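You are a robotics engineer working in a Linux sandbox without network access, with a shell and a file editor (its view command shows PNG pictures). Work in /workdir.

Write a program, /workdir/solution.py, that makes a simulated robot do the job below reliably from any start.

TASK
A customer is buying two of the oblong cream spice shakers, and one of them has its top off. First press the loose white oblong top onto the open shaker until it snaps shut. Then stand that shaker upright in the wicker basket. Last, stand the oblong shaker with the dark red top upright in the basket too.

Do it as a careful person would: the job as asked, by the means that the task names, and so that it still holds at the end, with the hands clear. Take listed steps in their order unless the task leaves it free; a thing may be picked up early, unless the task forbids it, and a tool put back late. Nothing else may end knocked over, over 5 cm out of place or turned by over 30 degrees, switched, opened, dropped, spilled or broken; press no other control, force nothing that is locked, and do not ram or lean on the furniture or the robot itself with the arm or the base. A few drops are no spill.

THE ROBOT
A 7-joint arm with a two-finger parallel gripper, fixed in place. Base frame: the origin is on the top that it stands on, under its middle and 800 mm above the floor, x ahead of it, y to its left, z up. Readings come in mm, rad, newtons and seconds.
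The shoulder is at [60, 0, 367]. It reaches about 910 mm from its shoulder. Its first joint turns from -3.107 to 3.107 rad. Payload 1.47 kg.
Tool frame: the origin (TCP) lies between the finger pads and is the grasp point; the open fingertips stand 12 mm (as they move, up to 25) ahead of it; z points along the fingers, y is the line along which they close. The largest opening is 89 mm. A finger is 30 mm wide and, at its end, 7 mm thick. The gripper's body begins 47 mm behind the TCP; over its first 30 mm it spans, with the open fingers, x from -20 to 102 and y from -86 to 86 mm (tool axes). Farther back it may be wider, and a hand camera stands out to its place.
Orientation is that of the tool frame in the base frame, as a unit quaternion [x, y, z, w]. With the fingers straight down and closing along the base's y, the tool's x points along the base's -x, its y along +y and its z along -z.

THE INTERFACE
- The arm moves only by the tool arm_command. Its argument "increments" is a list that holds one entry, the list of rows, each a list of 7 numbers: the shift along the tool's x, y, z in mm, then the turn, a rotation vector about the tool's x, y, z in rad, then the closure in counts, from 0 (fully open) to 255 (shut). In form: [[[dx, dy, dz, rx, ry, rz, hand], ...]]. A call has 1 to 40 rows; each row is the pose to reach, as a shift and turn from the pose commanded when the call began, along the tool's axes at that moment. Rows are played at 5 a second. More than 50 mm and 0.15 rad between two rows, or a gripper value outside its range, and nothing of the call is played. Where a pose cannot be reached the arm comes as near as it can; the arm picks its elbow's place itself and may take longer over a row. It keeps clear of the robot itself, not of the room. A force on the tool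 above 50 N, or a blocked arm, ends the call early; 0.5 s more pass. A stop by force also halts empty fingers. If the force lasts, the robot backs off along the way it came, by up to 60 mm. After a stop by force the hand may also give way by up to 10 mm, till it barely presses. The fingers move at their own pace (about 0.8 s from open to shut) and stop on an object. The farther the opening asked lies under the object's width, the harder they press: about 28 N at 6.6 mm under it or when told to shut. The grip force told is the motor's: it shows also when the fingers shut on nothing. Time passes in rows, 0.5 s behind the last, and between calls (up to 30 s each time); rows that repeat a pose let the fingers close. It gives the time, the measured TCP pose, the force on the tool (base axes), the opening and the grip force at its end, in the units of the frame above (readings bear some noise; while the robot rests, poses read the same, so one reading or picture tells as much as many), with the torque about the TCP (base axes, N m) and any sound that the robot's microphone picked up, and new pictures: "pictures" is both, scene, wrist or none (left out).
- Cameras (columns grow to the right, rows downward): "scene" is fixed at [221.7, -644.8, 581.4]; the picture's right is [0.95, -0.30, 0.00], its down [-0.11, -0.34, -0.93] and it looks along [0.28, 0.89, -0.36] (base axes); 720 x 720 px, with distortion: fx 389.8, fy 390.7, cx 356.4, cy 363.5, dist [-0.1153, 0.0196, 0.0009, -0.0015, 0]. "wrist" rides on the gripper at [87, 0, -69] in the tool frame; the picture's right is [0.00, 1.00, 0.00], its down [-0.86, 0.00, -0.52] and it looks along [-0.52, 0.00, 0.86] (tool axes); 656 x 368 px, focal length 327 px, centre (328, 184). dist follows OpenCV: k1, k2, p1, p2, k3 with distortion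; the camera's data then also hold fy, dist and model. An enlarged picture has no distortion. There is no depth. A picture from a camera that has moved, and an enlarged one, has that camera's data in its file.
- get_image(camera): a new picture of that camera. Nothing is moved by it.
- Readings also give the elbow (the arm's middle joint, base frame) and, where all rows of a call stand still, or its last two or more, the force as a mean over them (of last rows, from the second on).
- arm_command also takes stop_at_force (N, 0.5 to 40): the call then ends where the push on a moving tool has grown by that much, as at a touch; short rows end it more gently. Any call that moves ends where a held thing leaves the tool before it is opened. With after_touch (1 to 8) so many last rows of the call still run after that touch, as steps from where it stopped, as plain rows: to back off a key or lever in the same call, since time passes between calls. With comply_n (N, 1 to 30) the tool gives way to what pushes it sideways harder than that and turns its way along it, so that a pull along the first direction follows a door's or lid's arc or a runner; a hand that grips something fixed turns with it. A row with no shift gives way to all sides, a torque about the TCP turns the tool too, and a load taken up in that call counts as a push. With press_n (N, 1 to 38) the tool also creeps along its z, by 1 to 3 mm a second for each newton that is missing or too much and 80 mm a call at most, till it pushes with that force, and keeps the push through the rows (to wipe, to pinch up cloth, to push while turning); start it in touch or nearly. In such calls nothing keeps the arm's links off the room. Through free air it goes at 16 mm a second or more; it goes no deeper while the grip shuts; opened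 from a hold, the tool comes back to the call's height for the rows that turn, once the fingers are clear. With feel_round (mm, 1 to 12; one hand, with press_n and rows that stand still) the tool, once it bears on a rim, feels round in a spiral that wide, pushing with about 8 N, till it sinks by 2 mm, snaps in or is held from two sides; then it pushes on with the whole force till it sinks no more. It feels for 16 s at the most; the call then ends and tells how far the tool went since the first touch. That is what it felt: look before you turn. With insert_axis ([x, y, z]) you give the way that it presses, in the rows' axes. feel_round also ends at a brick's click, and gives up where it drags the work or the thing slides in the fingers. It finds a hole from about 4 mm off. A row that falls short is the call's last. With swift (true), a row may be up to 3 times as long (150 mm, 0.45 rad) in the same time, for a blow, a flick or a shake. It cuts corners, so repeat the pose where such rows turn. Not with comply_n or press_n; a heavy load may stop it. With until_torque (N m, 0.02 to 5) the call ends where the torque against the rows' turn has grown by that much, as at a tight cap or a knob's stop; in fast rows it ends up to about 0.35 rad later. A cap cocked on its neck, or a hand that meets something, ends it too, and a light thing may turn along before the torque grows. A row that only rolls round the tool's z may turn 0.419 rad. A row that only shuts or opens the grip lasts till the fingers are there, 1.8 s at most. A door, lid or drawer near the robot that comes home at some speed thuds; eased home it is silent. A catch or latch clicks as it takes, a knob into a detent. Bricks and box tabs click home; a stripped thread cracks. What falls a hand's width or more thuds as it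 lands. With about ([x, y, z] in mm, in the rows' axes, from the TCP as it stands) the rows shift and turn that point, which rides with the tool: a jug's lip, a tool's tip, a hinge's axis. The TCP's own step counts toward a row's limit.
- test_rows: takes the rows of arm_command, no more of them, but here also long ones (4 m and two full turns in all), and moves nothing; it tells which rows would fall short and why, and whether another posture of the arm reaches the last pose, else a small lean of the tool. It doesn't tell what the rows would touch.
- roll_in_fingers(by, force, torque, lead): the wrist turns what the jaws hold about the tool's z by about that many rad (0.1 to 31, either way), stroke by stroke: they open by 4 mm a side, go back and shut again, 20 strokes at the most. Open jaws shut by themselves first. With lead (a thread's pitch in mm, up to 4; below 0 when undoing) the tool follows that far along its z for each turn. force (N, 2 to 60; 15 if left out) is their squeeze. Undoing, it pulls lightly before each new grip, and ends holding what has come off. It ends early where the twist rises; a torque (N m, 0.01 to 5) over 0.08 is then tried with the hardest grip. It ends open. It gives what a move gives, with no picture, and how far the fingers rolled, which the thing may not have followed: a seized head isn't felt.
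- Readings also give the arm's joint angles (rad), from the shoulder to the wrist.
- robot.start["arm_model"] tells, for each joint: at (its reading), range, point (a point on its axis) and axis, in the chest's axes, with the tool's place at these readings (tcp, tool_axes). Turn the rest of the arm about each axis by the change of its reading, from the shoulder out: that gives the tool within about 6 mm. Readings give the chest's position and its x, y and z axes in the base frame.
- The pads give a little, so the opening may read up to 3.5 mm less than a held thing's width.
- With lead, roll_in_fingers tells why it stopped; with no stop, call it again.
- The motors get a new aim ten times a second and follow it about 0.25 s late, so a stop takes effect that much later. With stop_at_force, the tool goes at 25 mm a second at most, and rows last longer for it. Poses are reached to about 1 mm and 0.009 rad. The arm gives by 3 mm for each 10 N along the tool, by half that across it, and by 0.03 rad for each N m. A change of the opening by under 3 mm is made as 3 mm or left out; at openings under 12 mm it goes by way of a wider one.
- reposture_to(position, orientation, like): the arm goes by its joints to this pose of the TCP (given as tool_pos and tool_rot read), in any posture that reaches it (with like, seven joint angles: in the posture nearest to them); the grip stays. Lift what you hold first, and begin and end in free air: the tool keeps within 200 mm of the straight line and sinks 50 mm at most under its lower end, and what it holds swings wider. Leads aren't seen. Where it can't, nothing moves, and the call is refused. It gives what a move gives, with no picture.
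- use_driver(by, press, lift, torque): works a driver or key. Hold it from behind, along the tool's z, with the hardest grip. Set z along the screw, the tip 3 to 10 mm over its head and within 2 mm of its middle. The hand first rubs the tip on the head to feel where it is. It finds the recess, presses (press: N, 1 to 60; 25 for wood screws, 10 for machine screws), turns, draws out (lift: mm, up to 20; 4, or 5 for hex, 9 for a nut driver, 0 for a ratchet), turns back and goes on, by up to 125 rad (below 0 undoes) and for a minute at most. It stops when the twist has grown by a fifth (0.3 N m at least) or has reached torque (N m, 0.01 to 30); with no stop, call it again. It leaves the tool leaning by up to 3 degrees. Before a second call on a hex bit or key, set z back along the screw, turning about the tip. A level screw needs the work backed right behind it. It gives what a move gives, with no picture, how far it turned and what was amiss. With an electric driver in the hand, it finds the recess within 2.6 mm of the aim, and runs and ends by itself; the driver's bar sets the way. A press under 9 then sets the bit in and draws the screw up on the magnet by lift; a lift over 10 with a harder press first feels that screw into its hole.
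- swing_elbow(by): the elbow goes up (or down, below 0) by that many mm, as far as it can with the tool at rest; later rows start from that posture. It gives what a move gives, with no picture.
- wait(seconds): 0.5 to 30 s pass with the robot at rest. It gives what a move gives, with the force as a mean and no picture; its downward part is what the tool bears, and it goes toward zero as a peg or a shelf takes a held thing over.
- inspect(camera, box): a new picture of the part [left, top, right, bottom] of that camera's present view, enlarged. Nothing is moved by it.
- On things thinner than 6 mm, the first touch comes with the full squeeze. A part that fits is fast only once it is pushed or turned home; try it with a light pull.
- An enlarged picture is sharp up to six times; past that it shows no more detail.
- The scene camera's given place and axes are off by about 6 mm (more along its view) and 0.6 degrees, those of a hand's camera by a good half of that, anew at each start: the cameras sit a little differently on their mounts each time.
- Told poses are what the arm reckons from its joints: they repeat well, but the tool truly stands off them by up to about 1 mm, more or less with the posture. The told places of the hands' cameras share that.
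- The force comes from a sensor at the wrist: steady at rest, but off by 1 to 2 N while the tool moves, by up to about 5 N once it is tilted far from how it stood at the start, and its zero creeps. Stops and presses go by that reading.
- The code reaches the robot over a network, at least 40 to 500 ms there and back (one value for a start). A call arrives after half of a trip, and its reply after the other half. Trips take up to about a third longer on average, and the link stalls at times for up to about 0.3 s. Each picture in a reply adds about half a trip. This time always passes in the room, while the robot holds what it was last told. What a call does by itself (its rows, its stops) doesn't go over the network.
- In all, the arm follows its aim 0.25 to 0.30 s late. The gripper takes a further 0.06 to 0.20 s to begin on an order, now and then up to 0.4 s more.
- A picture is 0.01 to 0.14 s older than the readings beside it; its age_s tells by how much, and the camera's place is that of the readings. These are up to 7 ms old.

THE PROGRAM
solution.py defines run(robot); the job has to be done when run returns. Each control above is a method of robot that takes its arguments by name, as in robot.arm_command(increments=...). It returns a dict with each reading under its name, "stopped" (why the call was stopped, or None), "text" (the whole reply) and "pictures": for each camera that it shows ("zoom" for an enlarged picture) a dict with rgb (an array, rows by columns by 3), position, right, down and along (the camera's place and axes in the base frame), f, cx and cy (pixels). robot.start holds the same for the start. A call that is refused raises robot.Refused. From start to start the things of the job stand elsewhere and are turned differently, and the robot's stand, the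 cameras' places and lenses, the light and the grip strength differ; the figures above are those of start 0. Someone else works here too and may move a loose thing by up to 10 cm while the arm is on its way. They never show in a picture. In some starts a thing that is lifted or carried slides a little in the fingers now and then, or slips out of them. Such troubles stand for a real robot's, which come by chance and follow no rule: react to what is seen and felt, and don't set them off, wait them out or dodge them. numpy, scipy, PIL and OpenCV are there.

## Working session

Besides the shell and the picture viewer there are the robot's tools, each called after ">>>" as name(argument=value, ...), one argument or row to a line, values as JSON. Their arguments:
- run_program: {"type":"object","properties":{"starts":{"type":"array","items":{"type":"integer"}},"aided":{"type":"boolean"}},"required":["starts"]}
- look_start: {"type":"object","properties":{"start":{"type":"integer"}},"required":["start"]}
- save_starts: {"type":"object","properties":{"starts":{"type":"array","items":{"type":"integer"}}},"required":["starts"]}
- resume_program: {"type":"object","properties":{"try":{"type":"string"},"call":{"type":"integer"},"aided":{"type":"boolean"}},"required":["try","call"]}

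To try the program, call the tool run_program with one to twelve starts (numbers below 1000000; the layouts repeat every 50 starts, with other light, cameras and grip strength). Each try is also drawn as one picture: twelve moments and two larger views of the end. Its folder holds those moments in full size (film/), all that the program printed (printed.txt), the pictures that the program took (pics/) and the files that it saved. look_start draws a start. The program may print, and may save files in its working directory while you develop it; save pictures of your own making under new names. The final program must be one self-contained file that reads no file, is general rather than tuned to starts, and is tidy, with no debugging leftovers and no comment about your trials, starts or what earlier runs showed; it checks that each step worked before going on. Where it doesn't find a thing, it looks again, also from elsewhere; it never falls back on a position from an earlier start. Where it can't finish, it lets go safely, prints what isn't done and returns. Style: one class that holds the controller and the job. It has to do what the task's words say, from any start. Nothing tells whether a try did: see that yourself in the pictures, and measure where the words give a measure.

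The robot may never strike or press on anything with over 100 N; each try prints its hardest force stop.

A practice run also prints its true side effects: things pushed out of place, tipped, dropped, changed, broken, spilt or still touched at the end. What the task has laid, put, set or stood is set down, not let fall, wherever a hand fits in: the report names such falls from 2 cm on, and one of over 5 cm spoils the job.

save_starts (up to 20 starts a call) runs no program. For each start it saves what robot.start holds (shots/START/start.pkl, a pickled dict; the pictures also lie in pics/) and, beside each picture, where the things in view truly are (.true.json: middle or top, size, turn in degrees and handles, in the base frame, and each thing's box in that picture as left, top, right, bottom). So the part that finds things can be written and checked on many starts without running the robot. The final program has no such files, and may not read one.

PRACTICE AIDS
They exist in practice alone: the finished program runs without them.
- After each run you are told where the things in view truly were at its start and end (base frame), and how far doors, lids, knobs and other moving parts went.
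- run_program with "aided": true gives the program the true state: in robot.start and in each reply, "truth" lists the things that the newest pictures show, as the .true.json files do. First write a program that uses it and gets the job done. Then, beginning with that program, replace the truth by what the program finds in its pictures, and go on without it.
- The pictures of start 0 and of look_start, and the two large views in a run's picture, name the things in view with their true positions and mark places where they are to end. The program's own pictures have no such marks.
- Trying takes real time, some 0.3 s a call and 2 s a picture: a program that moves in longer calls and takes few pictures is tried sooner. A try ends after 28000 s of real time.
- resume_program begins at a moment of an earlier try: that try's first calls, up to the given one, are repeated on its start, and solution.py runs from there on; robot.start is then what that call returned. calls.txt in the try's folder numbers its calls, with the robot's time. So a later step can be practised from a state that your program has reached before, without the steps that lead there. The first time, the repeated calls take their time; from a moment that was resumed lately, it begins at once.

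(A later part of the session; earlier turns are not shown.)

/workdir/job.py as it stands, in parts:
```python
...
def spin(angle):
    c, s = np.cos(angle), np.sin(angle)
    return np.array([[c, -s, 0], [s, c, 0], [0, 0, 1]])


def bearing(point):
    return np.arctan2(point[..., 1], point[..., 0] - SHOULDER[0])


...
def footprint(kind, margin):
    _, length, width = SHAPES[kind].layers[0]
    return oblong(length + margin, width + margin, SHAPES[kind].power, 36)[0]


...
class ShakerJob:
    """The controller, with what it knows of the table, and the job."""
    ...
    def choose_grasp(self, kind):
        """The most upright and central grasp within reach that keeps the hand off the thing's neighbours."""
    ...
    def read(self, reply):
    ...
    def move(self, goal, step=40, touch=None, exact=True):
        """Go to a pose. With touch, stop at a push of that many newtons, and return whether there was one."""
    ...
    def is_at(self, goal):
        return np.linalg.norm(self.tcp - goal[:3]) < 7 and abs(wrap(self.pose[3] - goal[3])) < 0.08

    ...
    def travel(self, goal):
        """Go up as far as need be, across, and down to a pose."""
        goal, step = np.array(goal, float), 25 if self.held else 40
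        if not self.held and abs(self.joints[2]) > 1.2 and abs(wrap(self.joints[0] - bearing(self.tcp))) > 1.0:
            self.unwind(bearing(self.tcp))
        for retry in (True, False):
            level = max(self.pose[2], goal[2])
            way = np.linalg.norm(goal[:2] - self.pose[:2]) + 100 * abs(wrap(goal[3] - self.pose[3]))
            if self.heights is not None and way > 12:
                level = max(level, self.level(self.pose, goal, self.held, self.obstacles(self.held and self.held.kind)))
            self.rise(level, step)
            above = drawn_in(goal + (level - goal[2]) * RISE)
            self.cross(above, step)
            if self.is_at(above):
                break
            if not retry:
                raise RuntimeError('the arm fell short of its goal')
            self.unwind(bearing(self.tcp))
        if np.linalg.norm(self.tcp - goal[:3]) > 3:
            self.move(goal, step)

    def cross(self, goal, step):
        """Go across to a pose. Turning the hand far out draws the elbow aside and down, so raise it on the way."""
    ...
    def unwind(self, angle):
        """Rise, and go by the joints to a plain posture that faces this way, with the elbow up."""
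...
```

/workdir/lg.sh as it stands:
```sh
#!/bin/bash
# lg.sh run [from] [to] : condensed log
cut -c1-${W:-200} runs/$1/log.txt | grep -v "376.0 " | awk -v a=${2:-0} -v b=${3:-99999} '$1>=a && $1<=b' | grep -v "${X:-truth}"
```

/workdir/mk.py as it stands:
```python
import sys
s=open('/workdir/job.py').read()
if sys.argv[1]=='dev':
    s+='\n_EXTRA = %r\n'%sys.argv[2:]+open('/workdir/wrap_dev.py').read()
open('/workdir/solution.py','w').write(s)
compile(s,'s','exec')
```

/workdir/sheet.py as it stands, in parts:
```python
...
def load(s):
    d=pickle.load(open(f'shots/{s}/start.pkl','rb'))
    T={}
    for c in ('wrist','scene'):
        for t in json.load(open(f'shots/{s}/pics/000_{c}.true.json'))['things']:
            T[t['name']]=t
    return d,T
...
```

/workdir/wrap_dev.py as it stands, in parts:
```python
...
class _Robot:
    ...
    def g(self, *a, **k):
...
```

View /workdir/m146.png

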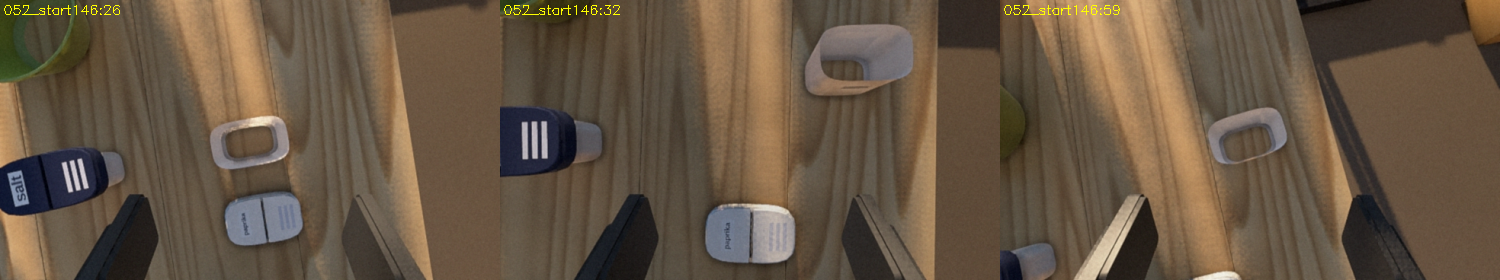

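```bash
cd /workdir && cat > lim.py <<'E'
import pickle, numpy as np, importlib, sys, glob, json
import job as J
st=pickle.load(open('runs/052_start146/state53.pkl','rb'))
j=J.ShakerJob.__new__(J.ShakerJob); j.__dict__.update(st)
j.heights=np.zeros_like(j.heights)
lim={}
for rel in range(0,91,15):
    lo,hi=840,930; g=None
    while hi-lo>2:
        r=(lo+hi)/2
        j.things={'open':np.array([60+r,0,0,np.radians(rel)])}
        try: g=j.choose_grasp('open'); lo=r
        except RuntimeError: hi=r
    lim[rel]=lo
    # nearest rim point at that limit, and where the fingertips end
    P=np.array([60+lo,0,58])+J.footprint('open',0)@J.spin(np.radians(rel)).T
    print(rel,round(lo),'near rim dist %.0f'%np.linalg.norm(P-J.SHOULDER,axis=1).min(),'side %.2f lean %.0f'%(g.yaw,np.degrees(g.lean)),g.offset.round(0))
P=np.array([934,-206,58])+J.footprint('open',0)@J.spin(np.radians(-87)).T
print('146 near rim',np.linalg.norm(P-J.SHOULDER,axis=1).min(), 'fingertip corner, shut',648+np.hypot(247+25,76+15))
from sheet import load
rng=np.random.default_rng(0); tot=[]
for s in range(40):
    d,T=load(s); t=T['paprika-labeled shaker']; c=np.array(t['centre'][:2],float)
    a=rng.uniform(0,6.283,4000); m=rng.uniform(50,100,4000)
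    p=c+np.c_[np.cos(a),np.sin(a)]*m[:,None]
    r=np.hypot(p[:,0]-60,p[:,1]); rel=np.abs((t['yaw']-np.degrees(np.arctan2(p[:,1],p[:,0]-60))+90)%180-90)
    L=np.interp(rel,list(lim),list(lim.values()))
    tot.append([(r>L+e).mean() for e in (0,5,10,20)])
print('share of moves ending beyond the limit (+0,5,10,20 mm):',np.mean(tot,0))
E
python3 lim.py
```

```text
0 898 near rim dist 919 side 0.00 lean 50 [-20.   0.  75.]
15 898 near rim dist 918 side 0.00 lean 53 [-23.   0.  74.]
30 896 near rim dist 917 side 0.00 lean 53 [-23.   0.  74.]
45 884 near rim dist 907 side 0.00 lean 55 [-25.   0.  73.]
60 884 near rim dist 910 side 1.57 lean 55 [-33.  -0.  61.]
75 884 near rim dist 914 side 1.57 lean 50 [-29.  -0.  64.]
90 884 near rim dist 918 side 1.57 lean 50 [-29.   0.  64.]
146 near rim 927.3237663754006 fingertip corner, shut 934.8187581034406
share of moves ending beyond the limit (+0,5,10,20 mm): [0.0426     0.0355375  0.02890625 0.01866875]
```

```bash
cd /workdir && cp job.py job_v11.py && python3 - <<'E'
s=open('job.py').read()
a='''            self.cross(above, step)
            if self.is_at(above):
                break
            if not retry:
                raise RuntimeError('the arm fell short of its goal')
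            self.unwind(bearing(self.tcp))
        if np.linalg.norm(self.tcp - goal[:3]) > 3:
            self.move(goal, step)
'''
b='''            self.cross(above, step)
            if self.is_at(above) and np.linalg.norm(self.tcp - goal[:3]) > 3:
                self.move(goal, step, exact=False)
            if self.is_at(goal):
                return
            if retry:
                self.unwind(bearing(self.tcp))
        raise RuntimeError('the arm fell short of its goal')
'''
assert s.count(a)==1; s=s.replace(a,b)
a='"""Go up as far as need be, across, and down to a pose."""'
b='"""Go up as far as need be, across, and down to a pose; if the arm falls short, try from a plain posture."""'
assert s.count(a)==1; s=s.replace(a,b)
open('job.py','w').write(s)
E
awk 'length>120' job.py | wc -l; python3 mk.py dev; diff job_v11.py job.py
```

```text
0
1038c1038
<         """Go up as far as need be, across, and down to a pose."""
---
>         """Go up as far as need be, across, and down to a pose; if the arm falls short, try from a plain posture."""
1050,1056c1050,1056
<             if self.is_at(above):
<                 break
<             if not retry:
<                 raise RuntimeError('the arm fell short of its goal')
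<             self.unwind(bearing(self.tcp))
<         if np.linalg.norm(self.tcp - goal[:3]) > 3:
<             self.move(goal, step)
---
>             if self.is_at(above) and np.linalg.norm(self.tcp - goal[:3]) > 3:
>                 self.move(goal, step, exact=False)
>             if self.is_at(goal):
>                 return
>             if retry:
>                 self.unwind(bearing(self.tcp))
>         raise RuntimeError('the arm fell short of its goal')
```

>>> run_program(
  starts=[246,346,141,147,148,149],
  aided=false,
)

```text
start 246: the program ran to its end; ended at 366 s after 210 calls; force stops 0; side effects: none; picture: runs/053_start246/film.png
truly, at the start (base frame, mm): paprika-labeled shaker middle [871.0, -128.0, 30.0], turned -89.0 degrees; wicker basket middle [389.0, -180.0, 41.0], turned 80.0 degrees; pepper-labeled shaker middle [220.0, -130.0, 30.0], turned -90.0 degrees; rubber stamp middle [410.0, 120.0, 39.0], turned 0.0 degrees; spray bottle middle [270.0, 200.0, 135.0], turned -80.0 degrees; scale power switch middle [548.0, 14.0, 22.0], slid to 0.0 (shut 0.0, open 8.0); coin middle [450.0, 10.0, 1.0], turned -90.0 degrees; coin middle [405.0, 10.0, 1.0], turned -20.0 degrees; sponge middle [310.0, 30.0, 16.0]; marker cap middle [399.0, 189.0, 10.0], turned 8.0 degrees; kitchen scale middle [615.0, 100.0, 9.0], turned 0.0 degrees; pepper-labeled shaker top middle [220.0, -130.0, 59.0], turned -90.0 degrees; pepper-labeled shaker flap middle [220.0, -154.0, 65.0], turned to -0.0 degrees (shut 0.0, open 120.0); kitchen scale tare button middle [670.0, 14.0, 19.0], slid to -0.0 (shut 0.0, open 2.0); marker pen middle [392.0, 240.0, 9.0], turned 8.0 degrees; cash box key middle [580.0, 307.0, 37.0], turned to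 0.0 degrees (shut 0.0, open 90.0)
truly, at the end (base frame, mm): paprika-labeled shaker middle [379.0, -222.0, 37.0], turned -10.0 degrees; wicker basket middle [389.0, -180.0, 41.0], turned 80.0 degrees; pepper-labeled shaker middle [397.0, -138.0, 37.0], turned -11.0 degrees; paprika-labeled shaker flap middle [361.0, -218.0, 72.0], turned to -0.0 degrees (shut 0.0, open 120.0); paprika-labeled shaker top middle [379.0, -222.0, 66.0], turned 170.0 degrees; pepper-labeled shaker flap middle [420.0, -143.0, 72.0], turned to -0.0 degrees (shut 0.0, open 120.0); pepper-labeled shaker top middle [397.0, -138.0, 66.0], turned -11.0 degrees; coin middle [450.0, 10.0, 1.0], turned -90.0 degrees; sponge middle [310.0, 30.0, 16.0]; rubber stamp middle [410.0, 120.0, 39.0], turned 0.0 degrees; kitchen scale tare button middle [670.0, 14.0, 19.0], slid to -0.0 (shut 0.0, open 2.0); kitchen scale middle [615.0, 100.0, 9.0], turned 0.0 degrees
truly, parts that move: scale power switch slides from 0 (shut) to 8 (open) mm: 0 at the start, 0 to 0 on the way, 0 at the end; pepper-labeled shaker flap turns from 0 (shut) to 120 (open) degrees: -0 at the start, -0 to -0 on the way, -0 at the end; kitchen scale tare button slides from 0 (shut) to 2 (open) mm: -0 at the start, -0 to -0 on the way, -0 at the end; cash box key turns from 0 (shut) to 90 (open) degrees: 0 at the start, 0 to 0 on the way, 0 at the end; paprika-labeled shaker flap turns from 0 (shut) to 120 (open) degrees: -0 at the start, -0 to -0 on the way, -0 at the end; salt-labeled shaker flap turns from 0 (shut) to 120 (open) degrees: -0 at the start, -0 to -0 on the way, -0 at the end; dial turns from 0 (shut) to 355 (open) degrees: 0 at the start, 0 to 0 on the way, 0 at the end; spray bottle trigger turns from 0 (shut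) to 20 (open) degrees: -0 at the start, -0 to -0 on the way, -0 at the end
Done.
calls 210 time 366.1

start 346: the program ran to its end; ended at 414 s after 251 calls; force stops 0; side effects: none; picture: runs/053_start346/film.png
truly, at the start (base frame, mm): paprika-labeled shaker middle [871.0, -128.0, 30.0], turned -89.0 degrees; wicker basket middle [389.0, -180.0, 41.0], turned 80.0 degrees; pepper-labeled shaker middle [220.0, -130.0, 30.0], turned -90.0 degrees; pepper-labeled shaker flap middle [220.0, -154.0, 65.0], turned to -0.0 degrees (shut 0.0, open 120.0); pepper-labeled shaker top middle [220.0, -130.0, 59.0], turned -90.0 degrees; sponge middle [310.0, 30.0, 16.0]; coin middle [405.0, 10.0, 1.0], turned -20.0 degrees; coin middle [450.0, 10.0, 1.0], turned -90.0 degrees; rubber stamp middle [410.0, 120.0, 39.0], turned 0.0 degrees; scale power switch middle [548.0, 14.0, 22.0], slid to 0.0 (shut 0.0, open 8.0); spray bottle middle [270.0, 200.0, 135.0], turned -80.0 degrees
truly, at the end (base frame, mm): paprika-labeled shaker middle [380.0, -221.0, 37.0], turned -9.0 degrees; wicker basket middle [389.0, -180.0, 41.0], turned 80.0 degrees; pepper-labeled shaker middle [393.0, -138.0, 37.0], turned -8.0 degrees; paprika-labeled shaker flap middle [361.0, -219.0, 72.0], turned to -0.0 degrees (shut 0.0, open 120.0); paprika-labeled shaker top middle [380.0, -221.0, 66.0], turned 172.0 degrees; pepper-labeled shaker flap middle [417.0, -142.0, 72.0], turned to -0.0 degrees (shut 0.0, open 120.0); pepper-labeled shaker top middle [393.0, -138.0, 66.0], turned -8.0 degrees; coin middle [450.0, 10.0, 1.0], turned -90.0 degrees; sponge middle [310.0, 30.0, 16.0]; rubber stamp middle [410.0, 120.0, 39.0], turned 0.0 degrees; kitchen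 scale tare button middle [670.0, 14.0, 19.0], slid to -0.0 (shut 0.0, open 2.0); kitchen scale middle [615.0, 100.0, 9.0], turned 0.0 degrees
truly, parts that move: pepper-labeled shaker flap turns from 0 (shut) to 120 (open) degrees: -0 at the start, -0 to -0 on the way, -0 at the end; scale power switch slides from 0 (shut) to 8 (open) mm: 0 at the start, 0 to 0 on the way, 0 at the end; kitchen scale tare button slides from 0 (shut) to 2 (open) mm: -0 at the start, -0 to -0 on the way, -0 at the end; paprika-labeled shaker flap turns from 0 (shut) to 120 (open) degrees: -0 at the start, -0 to -0 on the way, -0 at the end; salt-labeled shaker flap turns from 0 (shut) to 120 (open) degrees: -0 at the start, -0 to -0 on the way, -0 at the end; dial turns from 0 (shut) to 355 (open) degrees: 0 at the start, 0 to 0 on the way, 0 at the end; spray bottle trigger turns from 0 (shut) to 20 (open) degrees: -0 at the start, -0 to -0 on the way, -0 at the end; cash box key turns from 0 (shut) to 90 (open) degrees: 0 at the start, 0 to 0 on the way, 0 at the end
Trouble: missed the open shaker
Done.
calls 251 time 413.5

start 141: the program ran to its end; ended at 352 s after 190 calls; force stops 0; side effects: none; picture: runs/053_start141/film.png
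truly, at the start (base frame, mm): paprika-labeled shaker middle [872.0, -110.0, 30.0], turned 86.0 degrees; wicker basket middle [476.0, -191.0, 41.0], turned 4.0 degrees; pepper-labeled shaker middle [220.0, -130.0, 30.0], turned -90.0 degrees; pepper-labeled shaker flap middle [220.0, -154.0, 65.0], turned to -0.0 degrees (shut 0.0, open 120.0); pepper-labeled shaker top middle [220.0, -130.0, 59.0], turned -90.0 degrees; coin middle [405.0, 10.0, 1.0], turned -20.0 degrees; coin middle [450.0, 10.0, 1.0], turned -90.0 degrees; sponge middle [310.0, 30.0, 16.0]; scale power switch middle [548.0, 14.0, 22.0], slid to 0.0 (shut 0.0, open 8.0); rubber stamp middle [410.0, 120.0, 39.0], turned 0.0 degrees
truly, at the end (base frame, mm): paprika-labeled shaker middle [517.0, -190.0, 37.0], turned 93.0 degrees; wicker basket middle [476.0, -191.0, 41.0], turned 4.0 degrees; pepper-labeled shaker middle [434.0, -195.0, 37.0], turned -87.0 degrees; paprika-labeled shaker flap middle [518.0, -209.0, 72.0], turned to -0.0 degrees (shut 0.0, open 120.0); paprika-labeled shaker top middle [517.0, -190.0, 66.0], turned -87.0 degrees; pepper-labeled shaker top middle [434.0, -195.0, 66.0], turned -87.0 degrees; pepper-labeled shaker flap middle [435.0, -218.0, 72.0], turned to -0.0 degrees (shut 0.0, open 120.0); scale power switch middle [548.0, 14.0, 22.0], slid to 0.0 (shut 0.0, open 8.0); coin middle [450.0, 10.0, 1.0], turned -90.0 degrees; coin middle [405.0, 10.0, 1.0], turned -20.0 degrees; kitchen scale tare button middle [670.0, 14.0, 19.0], slid to -0.0 (shut 0.0, open 2.0); sponge middle [310.0, 30.0, 16.0]; rubber stamp middle [410.0, 120.0, 39.0], turned 0.0 degrees; kitchen scale middle [615.0, 100.0, 9.0], turned 0.0 degrees; marker cap middle [399.0, 189.0,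 10.0], turned 8.0 degrees; spray bottle middle [270.0, 200.0, 135.0], turned -80.0 degrees
truly, parts that move: pepper-labeled shaker flap turns from 0 (shut) to 120 (open) degrees: -0 at the start, -0 to -0 on the way, -0 at the end; scale power switch slides from 0 (shut) to 8 (open) mm: 0 at the start, 0 to 0 on the way, 0 at the end; spray bottle trigger turns from 0 (shut) to 20 (open) degrees: -0 at the start, -0 to -0 on the way, -0 at the end; kitchen scale tare button slides from 0 (shut) to 2 (open) mm: -0 at the start, -0 to -0 on the way, -0 at the end; paprika-labeled shaker flap turns from 0 (shut) to 120 (open) degrees: -0 at the start, -0 to -0 on the way, -0 at the end; salt-labeled shaker flap turns from 0 (shut) to 120 (open) degrees: -0 at the start, -0 to -0 on the way, -0 at the end; dial turns from 0 (shut) to 355 (open) degrees: 0 at the start, 0 to 0 on the way, 0 at the end; cash box key turns from 0 (shut) to 90 (open) degrees: 0 at the start, 0 to 0 on the way, 0 at the end
Done.
calls 190 time 351.6

start 147: the program ran to its end; ended at 329 s after 199 calls; force stops 0; side effects: none; picture: runs/053_start147/film.png
truly, at the start (base frame, mm): paprika-labeled shaker middle [819.0, 168.0, 30.0], turned 43.0 degrees; wicker basket middle [622.0, -51.0, 41.0], turned -88.0 degrees; pepper-labeled shaker middle [270.0, 20.0, 30.0], turned -90.0 degrees; pepper-labeled shaker flap middle [270.0, -4.0, 65.0], turned to -0.0 degrees (shut 0.0, open 120.0); pepper-labeled shaker top middle [270.0, 20.0, 59.0], turned -90.0 degrees; scale power switch middle [598.0, 164.0, 22.0], slid to 0.0 (shut 0.0, open 8.0); coin middle [500.0, 160.0, 1.0], turned -90.0 degrees; coin middle [455.0, 160.0, 1.0], turned -20.0 degrees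; sponge middle [360.0, 180.0, 16.0]; rubber stamp middle [460.0, 270.0, 39.0], turned 0.0 degrees; kitchen scale tare button middle [720.0, 164.0, 19.0], slid to -0.0 (shut 0.0, open 2.0); kitchen scale middle [665.0, 250.0, 9.0], turned 0.0 degrees; spray bottle trigger middle [314.0, 386.0, 225.0], turned to -0.0 degrees (shut 0.0, open 20.0)
truly, at the end (base frame, mm): paprika-labeled shaker middle [622.0, -93.0, 37.0], turned 2.0 degrees; wicker basket middle [622.0, -51.0, 41.0], turned -88.0 degrees; pepper-labeled shaker middle [620.0, -11.0, 37.0], turned -178.0 degrees; paprika-labeled shaker flap middle [604.0, -94.0, 72.0], turned to -0.0 degrees (shut 0.0, open 120.0); paprika-labeled shaker top middle [622.0, -93.0, 66.0], turned -177.0 degrees; pepper-labeled shaker flap middle [596.0, -11.0, 72.0], turned to -0.0 degrees (shut 0.0, open 120.0); pepper-labeled shaker top middle [620.0, -10.0, 66.0], turned -178.0 degrees; scale power switch middle [598.0, 164.0, 22.0], slid to 0.0 (shut 0.0, open 8.0); coin middle [500.0, 160.0, 1.0], turned -90.0 degrees; kitchen scale tare button middle [720.0, 164.0, 19.0], slid to -0.0 (shut 0.0, open 2.0); coin middle [455.0, 160.0, 1.0], turned -20.0 degrees; sponge middle [360.0, 180.0, 16.0]; kitchen scale middle [665.0, 250.0, 9.0], turned 0.0 degrees; rubber stamp middle [460.0, 270.0, 39.0], turned 0.0 degrees; salt-labeled shaker flap middle [916.0, 170.0, 65.0], turned to -0.0 degrees (shut 0.0, open 120.0)
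truly, parts that move: pepper-labeled shaker flap turns from 0 (shut) to 120 (open) degrees: -0 at the start, -0 to -0 on the way, -0 at the end; scale power switch slides from 0 (shut) to 8 (open) mm: 0 at the start, 0 to 0 on the way, 0 at the end; kitchen scale tare button slides from 0 (shut) to 2 (open) mm: -0 at the start, -0 to -0 on the way, -0 at the end; spray bottle trigger turns from 0 (shut) to 20 (open) degrees: -0 at the start, -0 to -0 on the way, -0 at the end; paprika-labeled shaker flap turns from 0 (shut) to 120 (open) degrees: -0 at the start, -0 to -0 on the way, -0 at the end; salt-labeled shaker flap turns from 0 (shut) to 120 (open) degrees: -0 at the start, -0 to -0 on the way, -0 at the end; cash box key turns from 0 (shut) to 90 (open) degrees: 0 at the start, 0 to 0 on the way, 0 at the end; dial turns from 0 (shut) to 355 (open) degrees: 0 at the start, 0 to 0 on the way, 0 at the end
Done.
calls 199 time 329.1

start 148: the program ran to its end; ended at 335 s after 207 calls; force stops 0; side effects: none; picture: runs/053_start148/film.png
truly, at the start (base frame, mm): paprika-labeled shaker middle [690.0, 549.0, 30.0], turned -16.0 degrees; wicker basket middle [457.0, 197.0, 41.0], turned -114.0 degrees; pepper-labeled shaker middle [247.0, 64.0, 30.0], turned -45.0 degrees; scale power switch middle [378.0, 397.0, 22.0], slid to 0.0 (shut 0.0, open 8.0); coin middle [311.0, 325.0, 1.0], turned -45.0 degrees; kitchen scale tare button middle [464.0, 484.0, 19.0], slid to -0.0 (shut 0.0, open 2.0); coin middle [279.0, 293.0, 1.0], turned 25.0 degrees; kitchen scale middle [364.0, 506.0, 9.0], turned 45.0 degrees; rubber stamp middle [205.0, 375.0, 39.0], turned 45.0 degrees; sponge middle [198.0, 240.0, 16.0]; pepper-labeled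 shaker top middle [247.0, 64.0, 59.0], turned -45.0 degrees; pepper-labeled shaker flap middle [264.0, 47.0, 65.0], turned to -0.0 degrees (shut 0.0, open 120.0); paprika-labeled shaker flap middle [664.0, 453.0, 14.0], turned to -0.0 degrees (shut 0.0, open 120.0); paprika-labeled shaker top middle [651.0, 467.0, 8.0], turned -45.0 degrees; spray bottle trigger middle [19.0, 353.0, 225.0], turned to -0.0 degrees (shut 0.0, open 20.0); marker cap middle [148.0, 416.0, 10.0], turned 53.0 degrees
truly, at the end (base frame, mm): paprika-labeled shaker middle [472.0, 233.0, 37.0], turned -24.0 degrees; wicker basket middle [457.0, 197.0, 41.0], turned -114.0 degrees; pepper-labeled shaker middle [439.0, 157.0, 37.0], turned -25.0 degrees; paprika-labeled shaker flap middle [489.0, 225.0, 72.0], turned to -0.0 degrees (shut 0.0, open 120.0); paprika-labeled shaker top middle [472.0, 233.0, 66.0], turned -24.0 degrees; pepper-labeled shaker top middle [439.0, 157.0, 66.0], turned -25.0 degrees; pepper-labeled shaker flap middle [460.0, 147.0, 72.0], turned to -0.0 degrees (shut 0.0, open 120.0); scale power switch middle [378.0, 397.0, 22.0], slid to 0.0 (shut 0.0, open 8.0); coin middle [311.0, 325.0, 1.0], turned -45.0 degrees; coin middle [279.0, 293.0, 1.0], turned 25.0 degrees; kitchen scale tare button middle [464.0, 484.0, 19.0], slid to -0.0 (shut 0.0, open 2.0); sponge middle [198.0, 240.0, 16.0]; rubber stamp middle [205.0, 375.0, 39.0], turned 45.0 degrees; kitchen scale middle [364.0, 506.0, 9.0], turned 45.0 degrees; marker cap middle [148.0, 416.0, 10.0], turned 53.0 degrees; spray bottle middle [49.0, 332.0, 135.0], turned -35.0 degrees
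truly, parts that move: scale power switch slides from 0 (shut) to 8 (open) mm: 0 at the start, 0 to 0 on the way, 0 at the end; kitchen scale tare button slides from 0 (shut) to 2 (open) mm: -0 at the start, -0 to -0 on the way, -0 at the end; pepper-labeled shaker flap turns from 0 (shut) to 120 (open) degrees: -0 at the start, -0 to -0 on the way, -0 at the end; paprika-labeled shaker flap turns from 0 (shut) to 120 (open) degrees: -0 at the start, -0 to -0 on the way, -0 at the end; spray bottle trigger turns from 0 (shut) to 20 (open) degrees: -0 at the start, -0 to -0 on the way, -0 at the end; salt-labeled shaker flap turns from 0 (shut) to 120 (open) degrees: -0 at the start, -0 to -0 on the way, -0 at the end; dial turns from 0 (shut) to 355 (open) degrees: 0 at the start, 0 to 0 on the way, 0 at the end
Done.
calls 207 time 334.8

start 149: the program ran to its end; ended at 381 s after 194 calls; force stops 0; side effects: none; picture: runs/053_start149/film.png
truly, at the start (base frame, mm): paprika-labeled shaker middle [858.0, 103.0, 30.0], turned 169.0 degrees; wicker basket middle [621.0, -36.0, 41.0], turned -27.0 degrees; pepper-labeled shaker middle [270.0, 20.0, 30.0], turned -90.0 degrees; pepper-labeled shaker flap middle [270.0, -4.0, 65.0], turned to -0.0 degrees (shut 0.0, open 120.0); pepper-labeled shaker top middle [270.0, 20.0, 59.0], turned -90.0 degrees; scale power switch middle [598.0, 164.0, 22.0], slid to 0.0 (shut 0.0, open 8.0); coin middle [500.0, 160.0, 1.0], turned -90.0 degrees; coin middle [455.0, 160.0, 1.0], turned -20.0 degrees; sponge middle [360.0, 180.0, 16.0]; rubber stamp middle [460.0, 270.0, 39.0], turned 0.0 degrees; kitchen scale tare button middle [720.0, 164.0, 19.0], slid to -0.0 (shut 0.0, open 2.0)
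truly, at the end (base frame, mm): paprika-labeled shaker middle [657.0, -58.0, 37.0], turned -119.0 degrees; wicker basket middle [621.0, -36.0, 41.0], turned -27.0 degrees; pepper-labeled shaker middle [583.0, -17.0, 37.0], turned -119.0 degrees; paprika-labeled shaker flap middle [648.0, -75.0, 72.0], turned to -0.0 degrees (shut 0.0, open 120.0); pepper-labeled shaker flap middle [572.0, -38.0, 72.0], turned to -0.0 degrees (shut 0.0, open 120.0); paprika-labeled shaker top middle [657.0, -58.0, 66.0], turned -119.0 degrees; pepper-labeled shaker top middle [583.0, -17.0, 66.0], turned -119.0 degrees; scale power switch middle [598.0, 164.0, 22.0], slid to 0.0 (shut 0.0, open 8.0); kitchen scale tare button middle [720.0, 164.0, 19.0], slid to -0.0 (shut 0.0, open 2.0); coin middle [500.0, 160.0, 1.0], turned -90.0 degrees; coin middle [455.0, 160.0, 1.0], turned -20.0 degrees; kitchen scale middle [665.0, 250.0, 9.0], turned 0.0 degrees; sponge middle [360.0, 180.0, 16.0]; salt-labeled shaker flap middle [916.0, 170.0, 65.0], turned to -0.0 degrees (shut 0.0, open 120.0); rubber stamp middle [460.0, 270.0, 39.0], turned 0.0 degrees; salt-labeled shaker top middle [915.0, 190.0, 59.0], turned -86.0 degrees
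truly, parts that move: pepper-labeled shaker flap turns from 0 (shut) to 120 (open) degrees: -0 at the start, -0 to -0 on the way, -0 at the end; scale power switch slides from 0 (shut) to 8 (open) mm: 0 at the start, 0 to 0 on the way, 0 at the end; kitchen scale tare button slides from 0 (shut) to 2 (open) mm: -0 at the start, -0 to -0 on the way, -0 at the end; paprika-labeled shaker flap turns from 0 (shut) to 120 (open) degrees: -0 at the start, -0 to 0.3 on the way, -0 at the end; salt-labeled shaker flap turns from 0 (shut) to 120 (open) degrees: -0 at the start, -0 to -0 on the way, -0 at the end; spray bottle trigger turns from 0 (shut) to 20 (open) degrees: -0 at the start, -0 to -0 on the way, -0 at the end; cash box key turns from 0 (shut) to 90 (open) degrees: 0 at the start, 0 to 0 on the way, 0 at the end; dial turns from 0 (shut) to 355 (open) degrees: 0 at the start, 0 to 0 on the way, 0 at the end
Done.
calls 194 time 381.2
```

```bash
cd /workdir && grep -c "robot's body" runs/053_*/log.txt; grep -h -A6 "robot's body" runs/053_*/log.txt | cut -c1-200 | head -30; echo; W=230 ./lg.sh 053_start346 26 70 | head -50; grep -c "heard.*snap" runs/053_*/log.txt; grep -h "thud\|left the tool" runs/053_*/log.txt | cut -c1-200
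```

```text
runs/053_start141/log.txt:0
runs/053_start147/log.txt:0
runs/053_start148/log.txt:0
runs/053_start149/log.txt:0
runs/053_start246/log.txt:0
runs/053_start346/log.txt:1
 213  355.4       SHORT [219.5, -130.4, 211.7] [-1.292, -1.077, 0.728, 3.032, 0.695, 1.161, 0.356] rm can: row 4 (row 4: the arm would meet the robot's body; short by 33.0 mm and 0.0 rad)
 213  355.4       unwind -0.69
 215  359.6         * reposture_to  tcp [408.5, -284.7, 399.9] F [-1.1, -0.5, 0.0] w 88.8 
 218  365.5     fit red [220.2 -130.0 0.00 1.57] -> [220.8 -130.3 0.00 1.57] 90.0deg q=0.97
 221  369.6     fit red [220.8 -130.3 0.00 1.57] -> [220.8 -130.5 0.00 1.57] 90.0deg q=0.97
 222  371.9     *  {'stop_at_force': 6} tcp [219.7, -130.0, 70.6] F [-0.1, -0.2, 0.0] w 70.8 
 227  377.0    = pick {kind=red, pose=[220.2 -130.0 70.1 -1.57 0.00], lean=0.00, width=47.00, yaw=0, opening=71.00, offset=[0.56 -0.14 69.8], square=True, cost=0.04} 

  26   47.4     fit open [871.2 -128.2 0.00 1.59] -> [871.1 -127.8 0.00 1.59] 91.3deg q=0.99
  26   47.4   shaker_may_stay
  26   47.4    = shaker_may_stay False cpu 1.4
  26   47.4   bring_near open
  26   47.4     pick open
  26   47.4       locate basket
  26   47.4         travel [424.3 -201.8 309.3 -0.51 0.29]
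  29   54.7         fit basket [387.3 -181.2 0.00 1.44] -> [387.1 -179.4 0.00 1.42] 81.4deg q=0.88
  29   54.7       travel [829.2 -128.7 124.8 0.02 0.57]
  32   61.0       fit open [871.1 -127.8 0.00 1.59] -> [871.2 -128.1 0.00 1.59] 91.2deg q=0.99
  35   64.9       fit open [871.2 -128.1 0.00 1.59] -> [871.3 -132.2 0.00 1.57] 89.8deg q=0.09
  36   66.4     !! pick RuntimeError('missed the open shaker')
  36   66.4   !! bring_near RuntimeError('missed the open shaker')
  36   66.4 !! close_shaker RuntimeError('missed the open shaker')
  36   66.4 let_go
  38   69.0 survey
  57   96.5  things {'basket': '[387.2 -181.3 0.00 1.43]', 'red': '[220.0 -129.9 0.00 1.57]', 'open': '[862.0 -195.8 0.00 1.58]', 'top': '[790.5 -130.0 0.00 1.57]'} {shift=[2.40 1.50 0.90], turn=[-0.00 0.00 0.00], zoom=1.00, known
  57   96.5 close_shaker
  57   96.5   locate top
  57   96.5     travel [752.5 -123.2 160.9 -0.18 0.55]
  60  110.0     fit top [790.5 -130.0 0.00 1.57] -> [790.1 -129.8 0.00 1.57] 89.8deg q=0.98
  60  110.0   locate open
  60  110.0     travel [824.5 -186.6 160.9 -0.24 0.55]
  62  112.3     fit open [862.0 -195.8 0.00 1.58] -> [861.8 -195.5 0.00 1.58] 90.5deg q=1.00
  62  112.3   shaker_may_stay
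  62  112.3    = shaker_may_stay False cpu 1.5
  62  112.3   bring_near open
  62  112.3     pick open
  62  112.3       locate basket
  62  112.3         travel [424.2 -201.8 309.3 -0.51 0.29]
  65  119.4         fit basket [387.2 -181.3 0.00 1.43] -> [386.9 -179.8 0.00 1.42] 81.1deg q=0.87
  65  119.4       travel [817.1 -195.9 122.9 0.01 0.61]
  68  125.3       fit open [861.8 -195.5 0.00 1.58] -> [861.9 -195.8 0.00 1.58] 90.5deg q=0.99
runs/053_start141/log.txt:1
runs/053_start147/log.txt:1
runs/053_start148/log.txt:1
runs/053_start149/log.txt:1
runs/053_start246/log.txt:1
runs/053_start346/log.txt:1
```

```bash
cd /workdir && python3 mk.py final && cmp job.py solution.py && cp solution.py final_v2.py && tail -3 solution.py && ls runs | grep -E "start10(0[159]|1[37]|2[159]|3[37]|4[15])$" | wc -l
```

```text
def run(robot):
    ShakerJob(robot).run()
0
```

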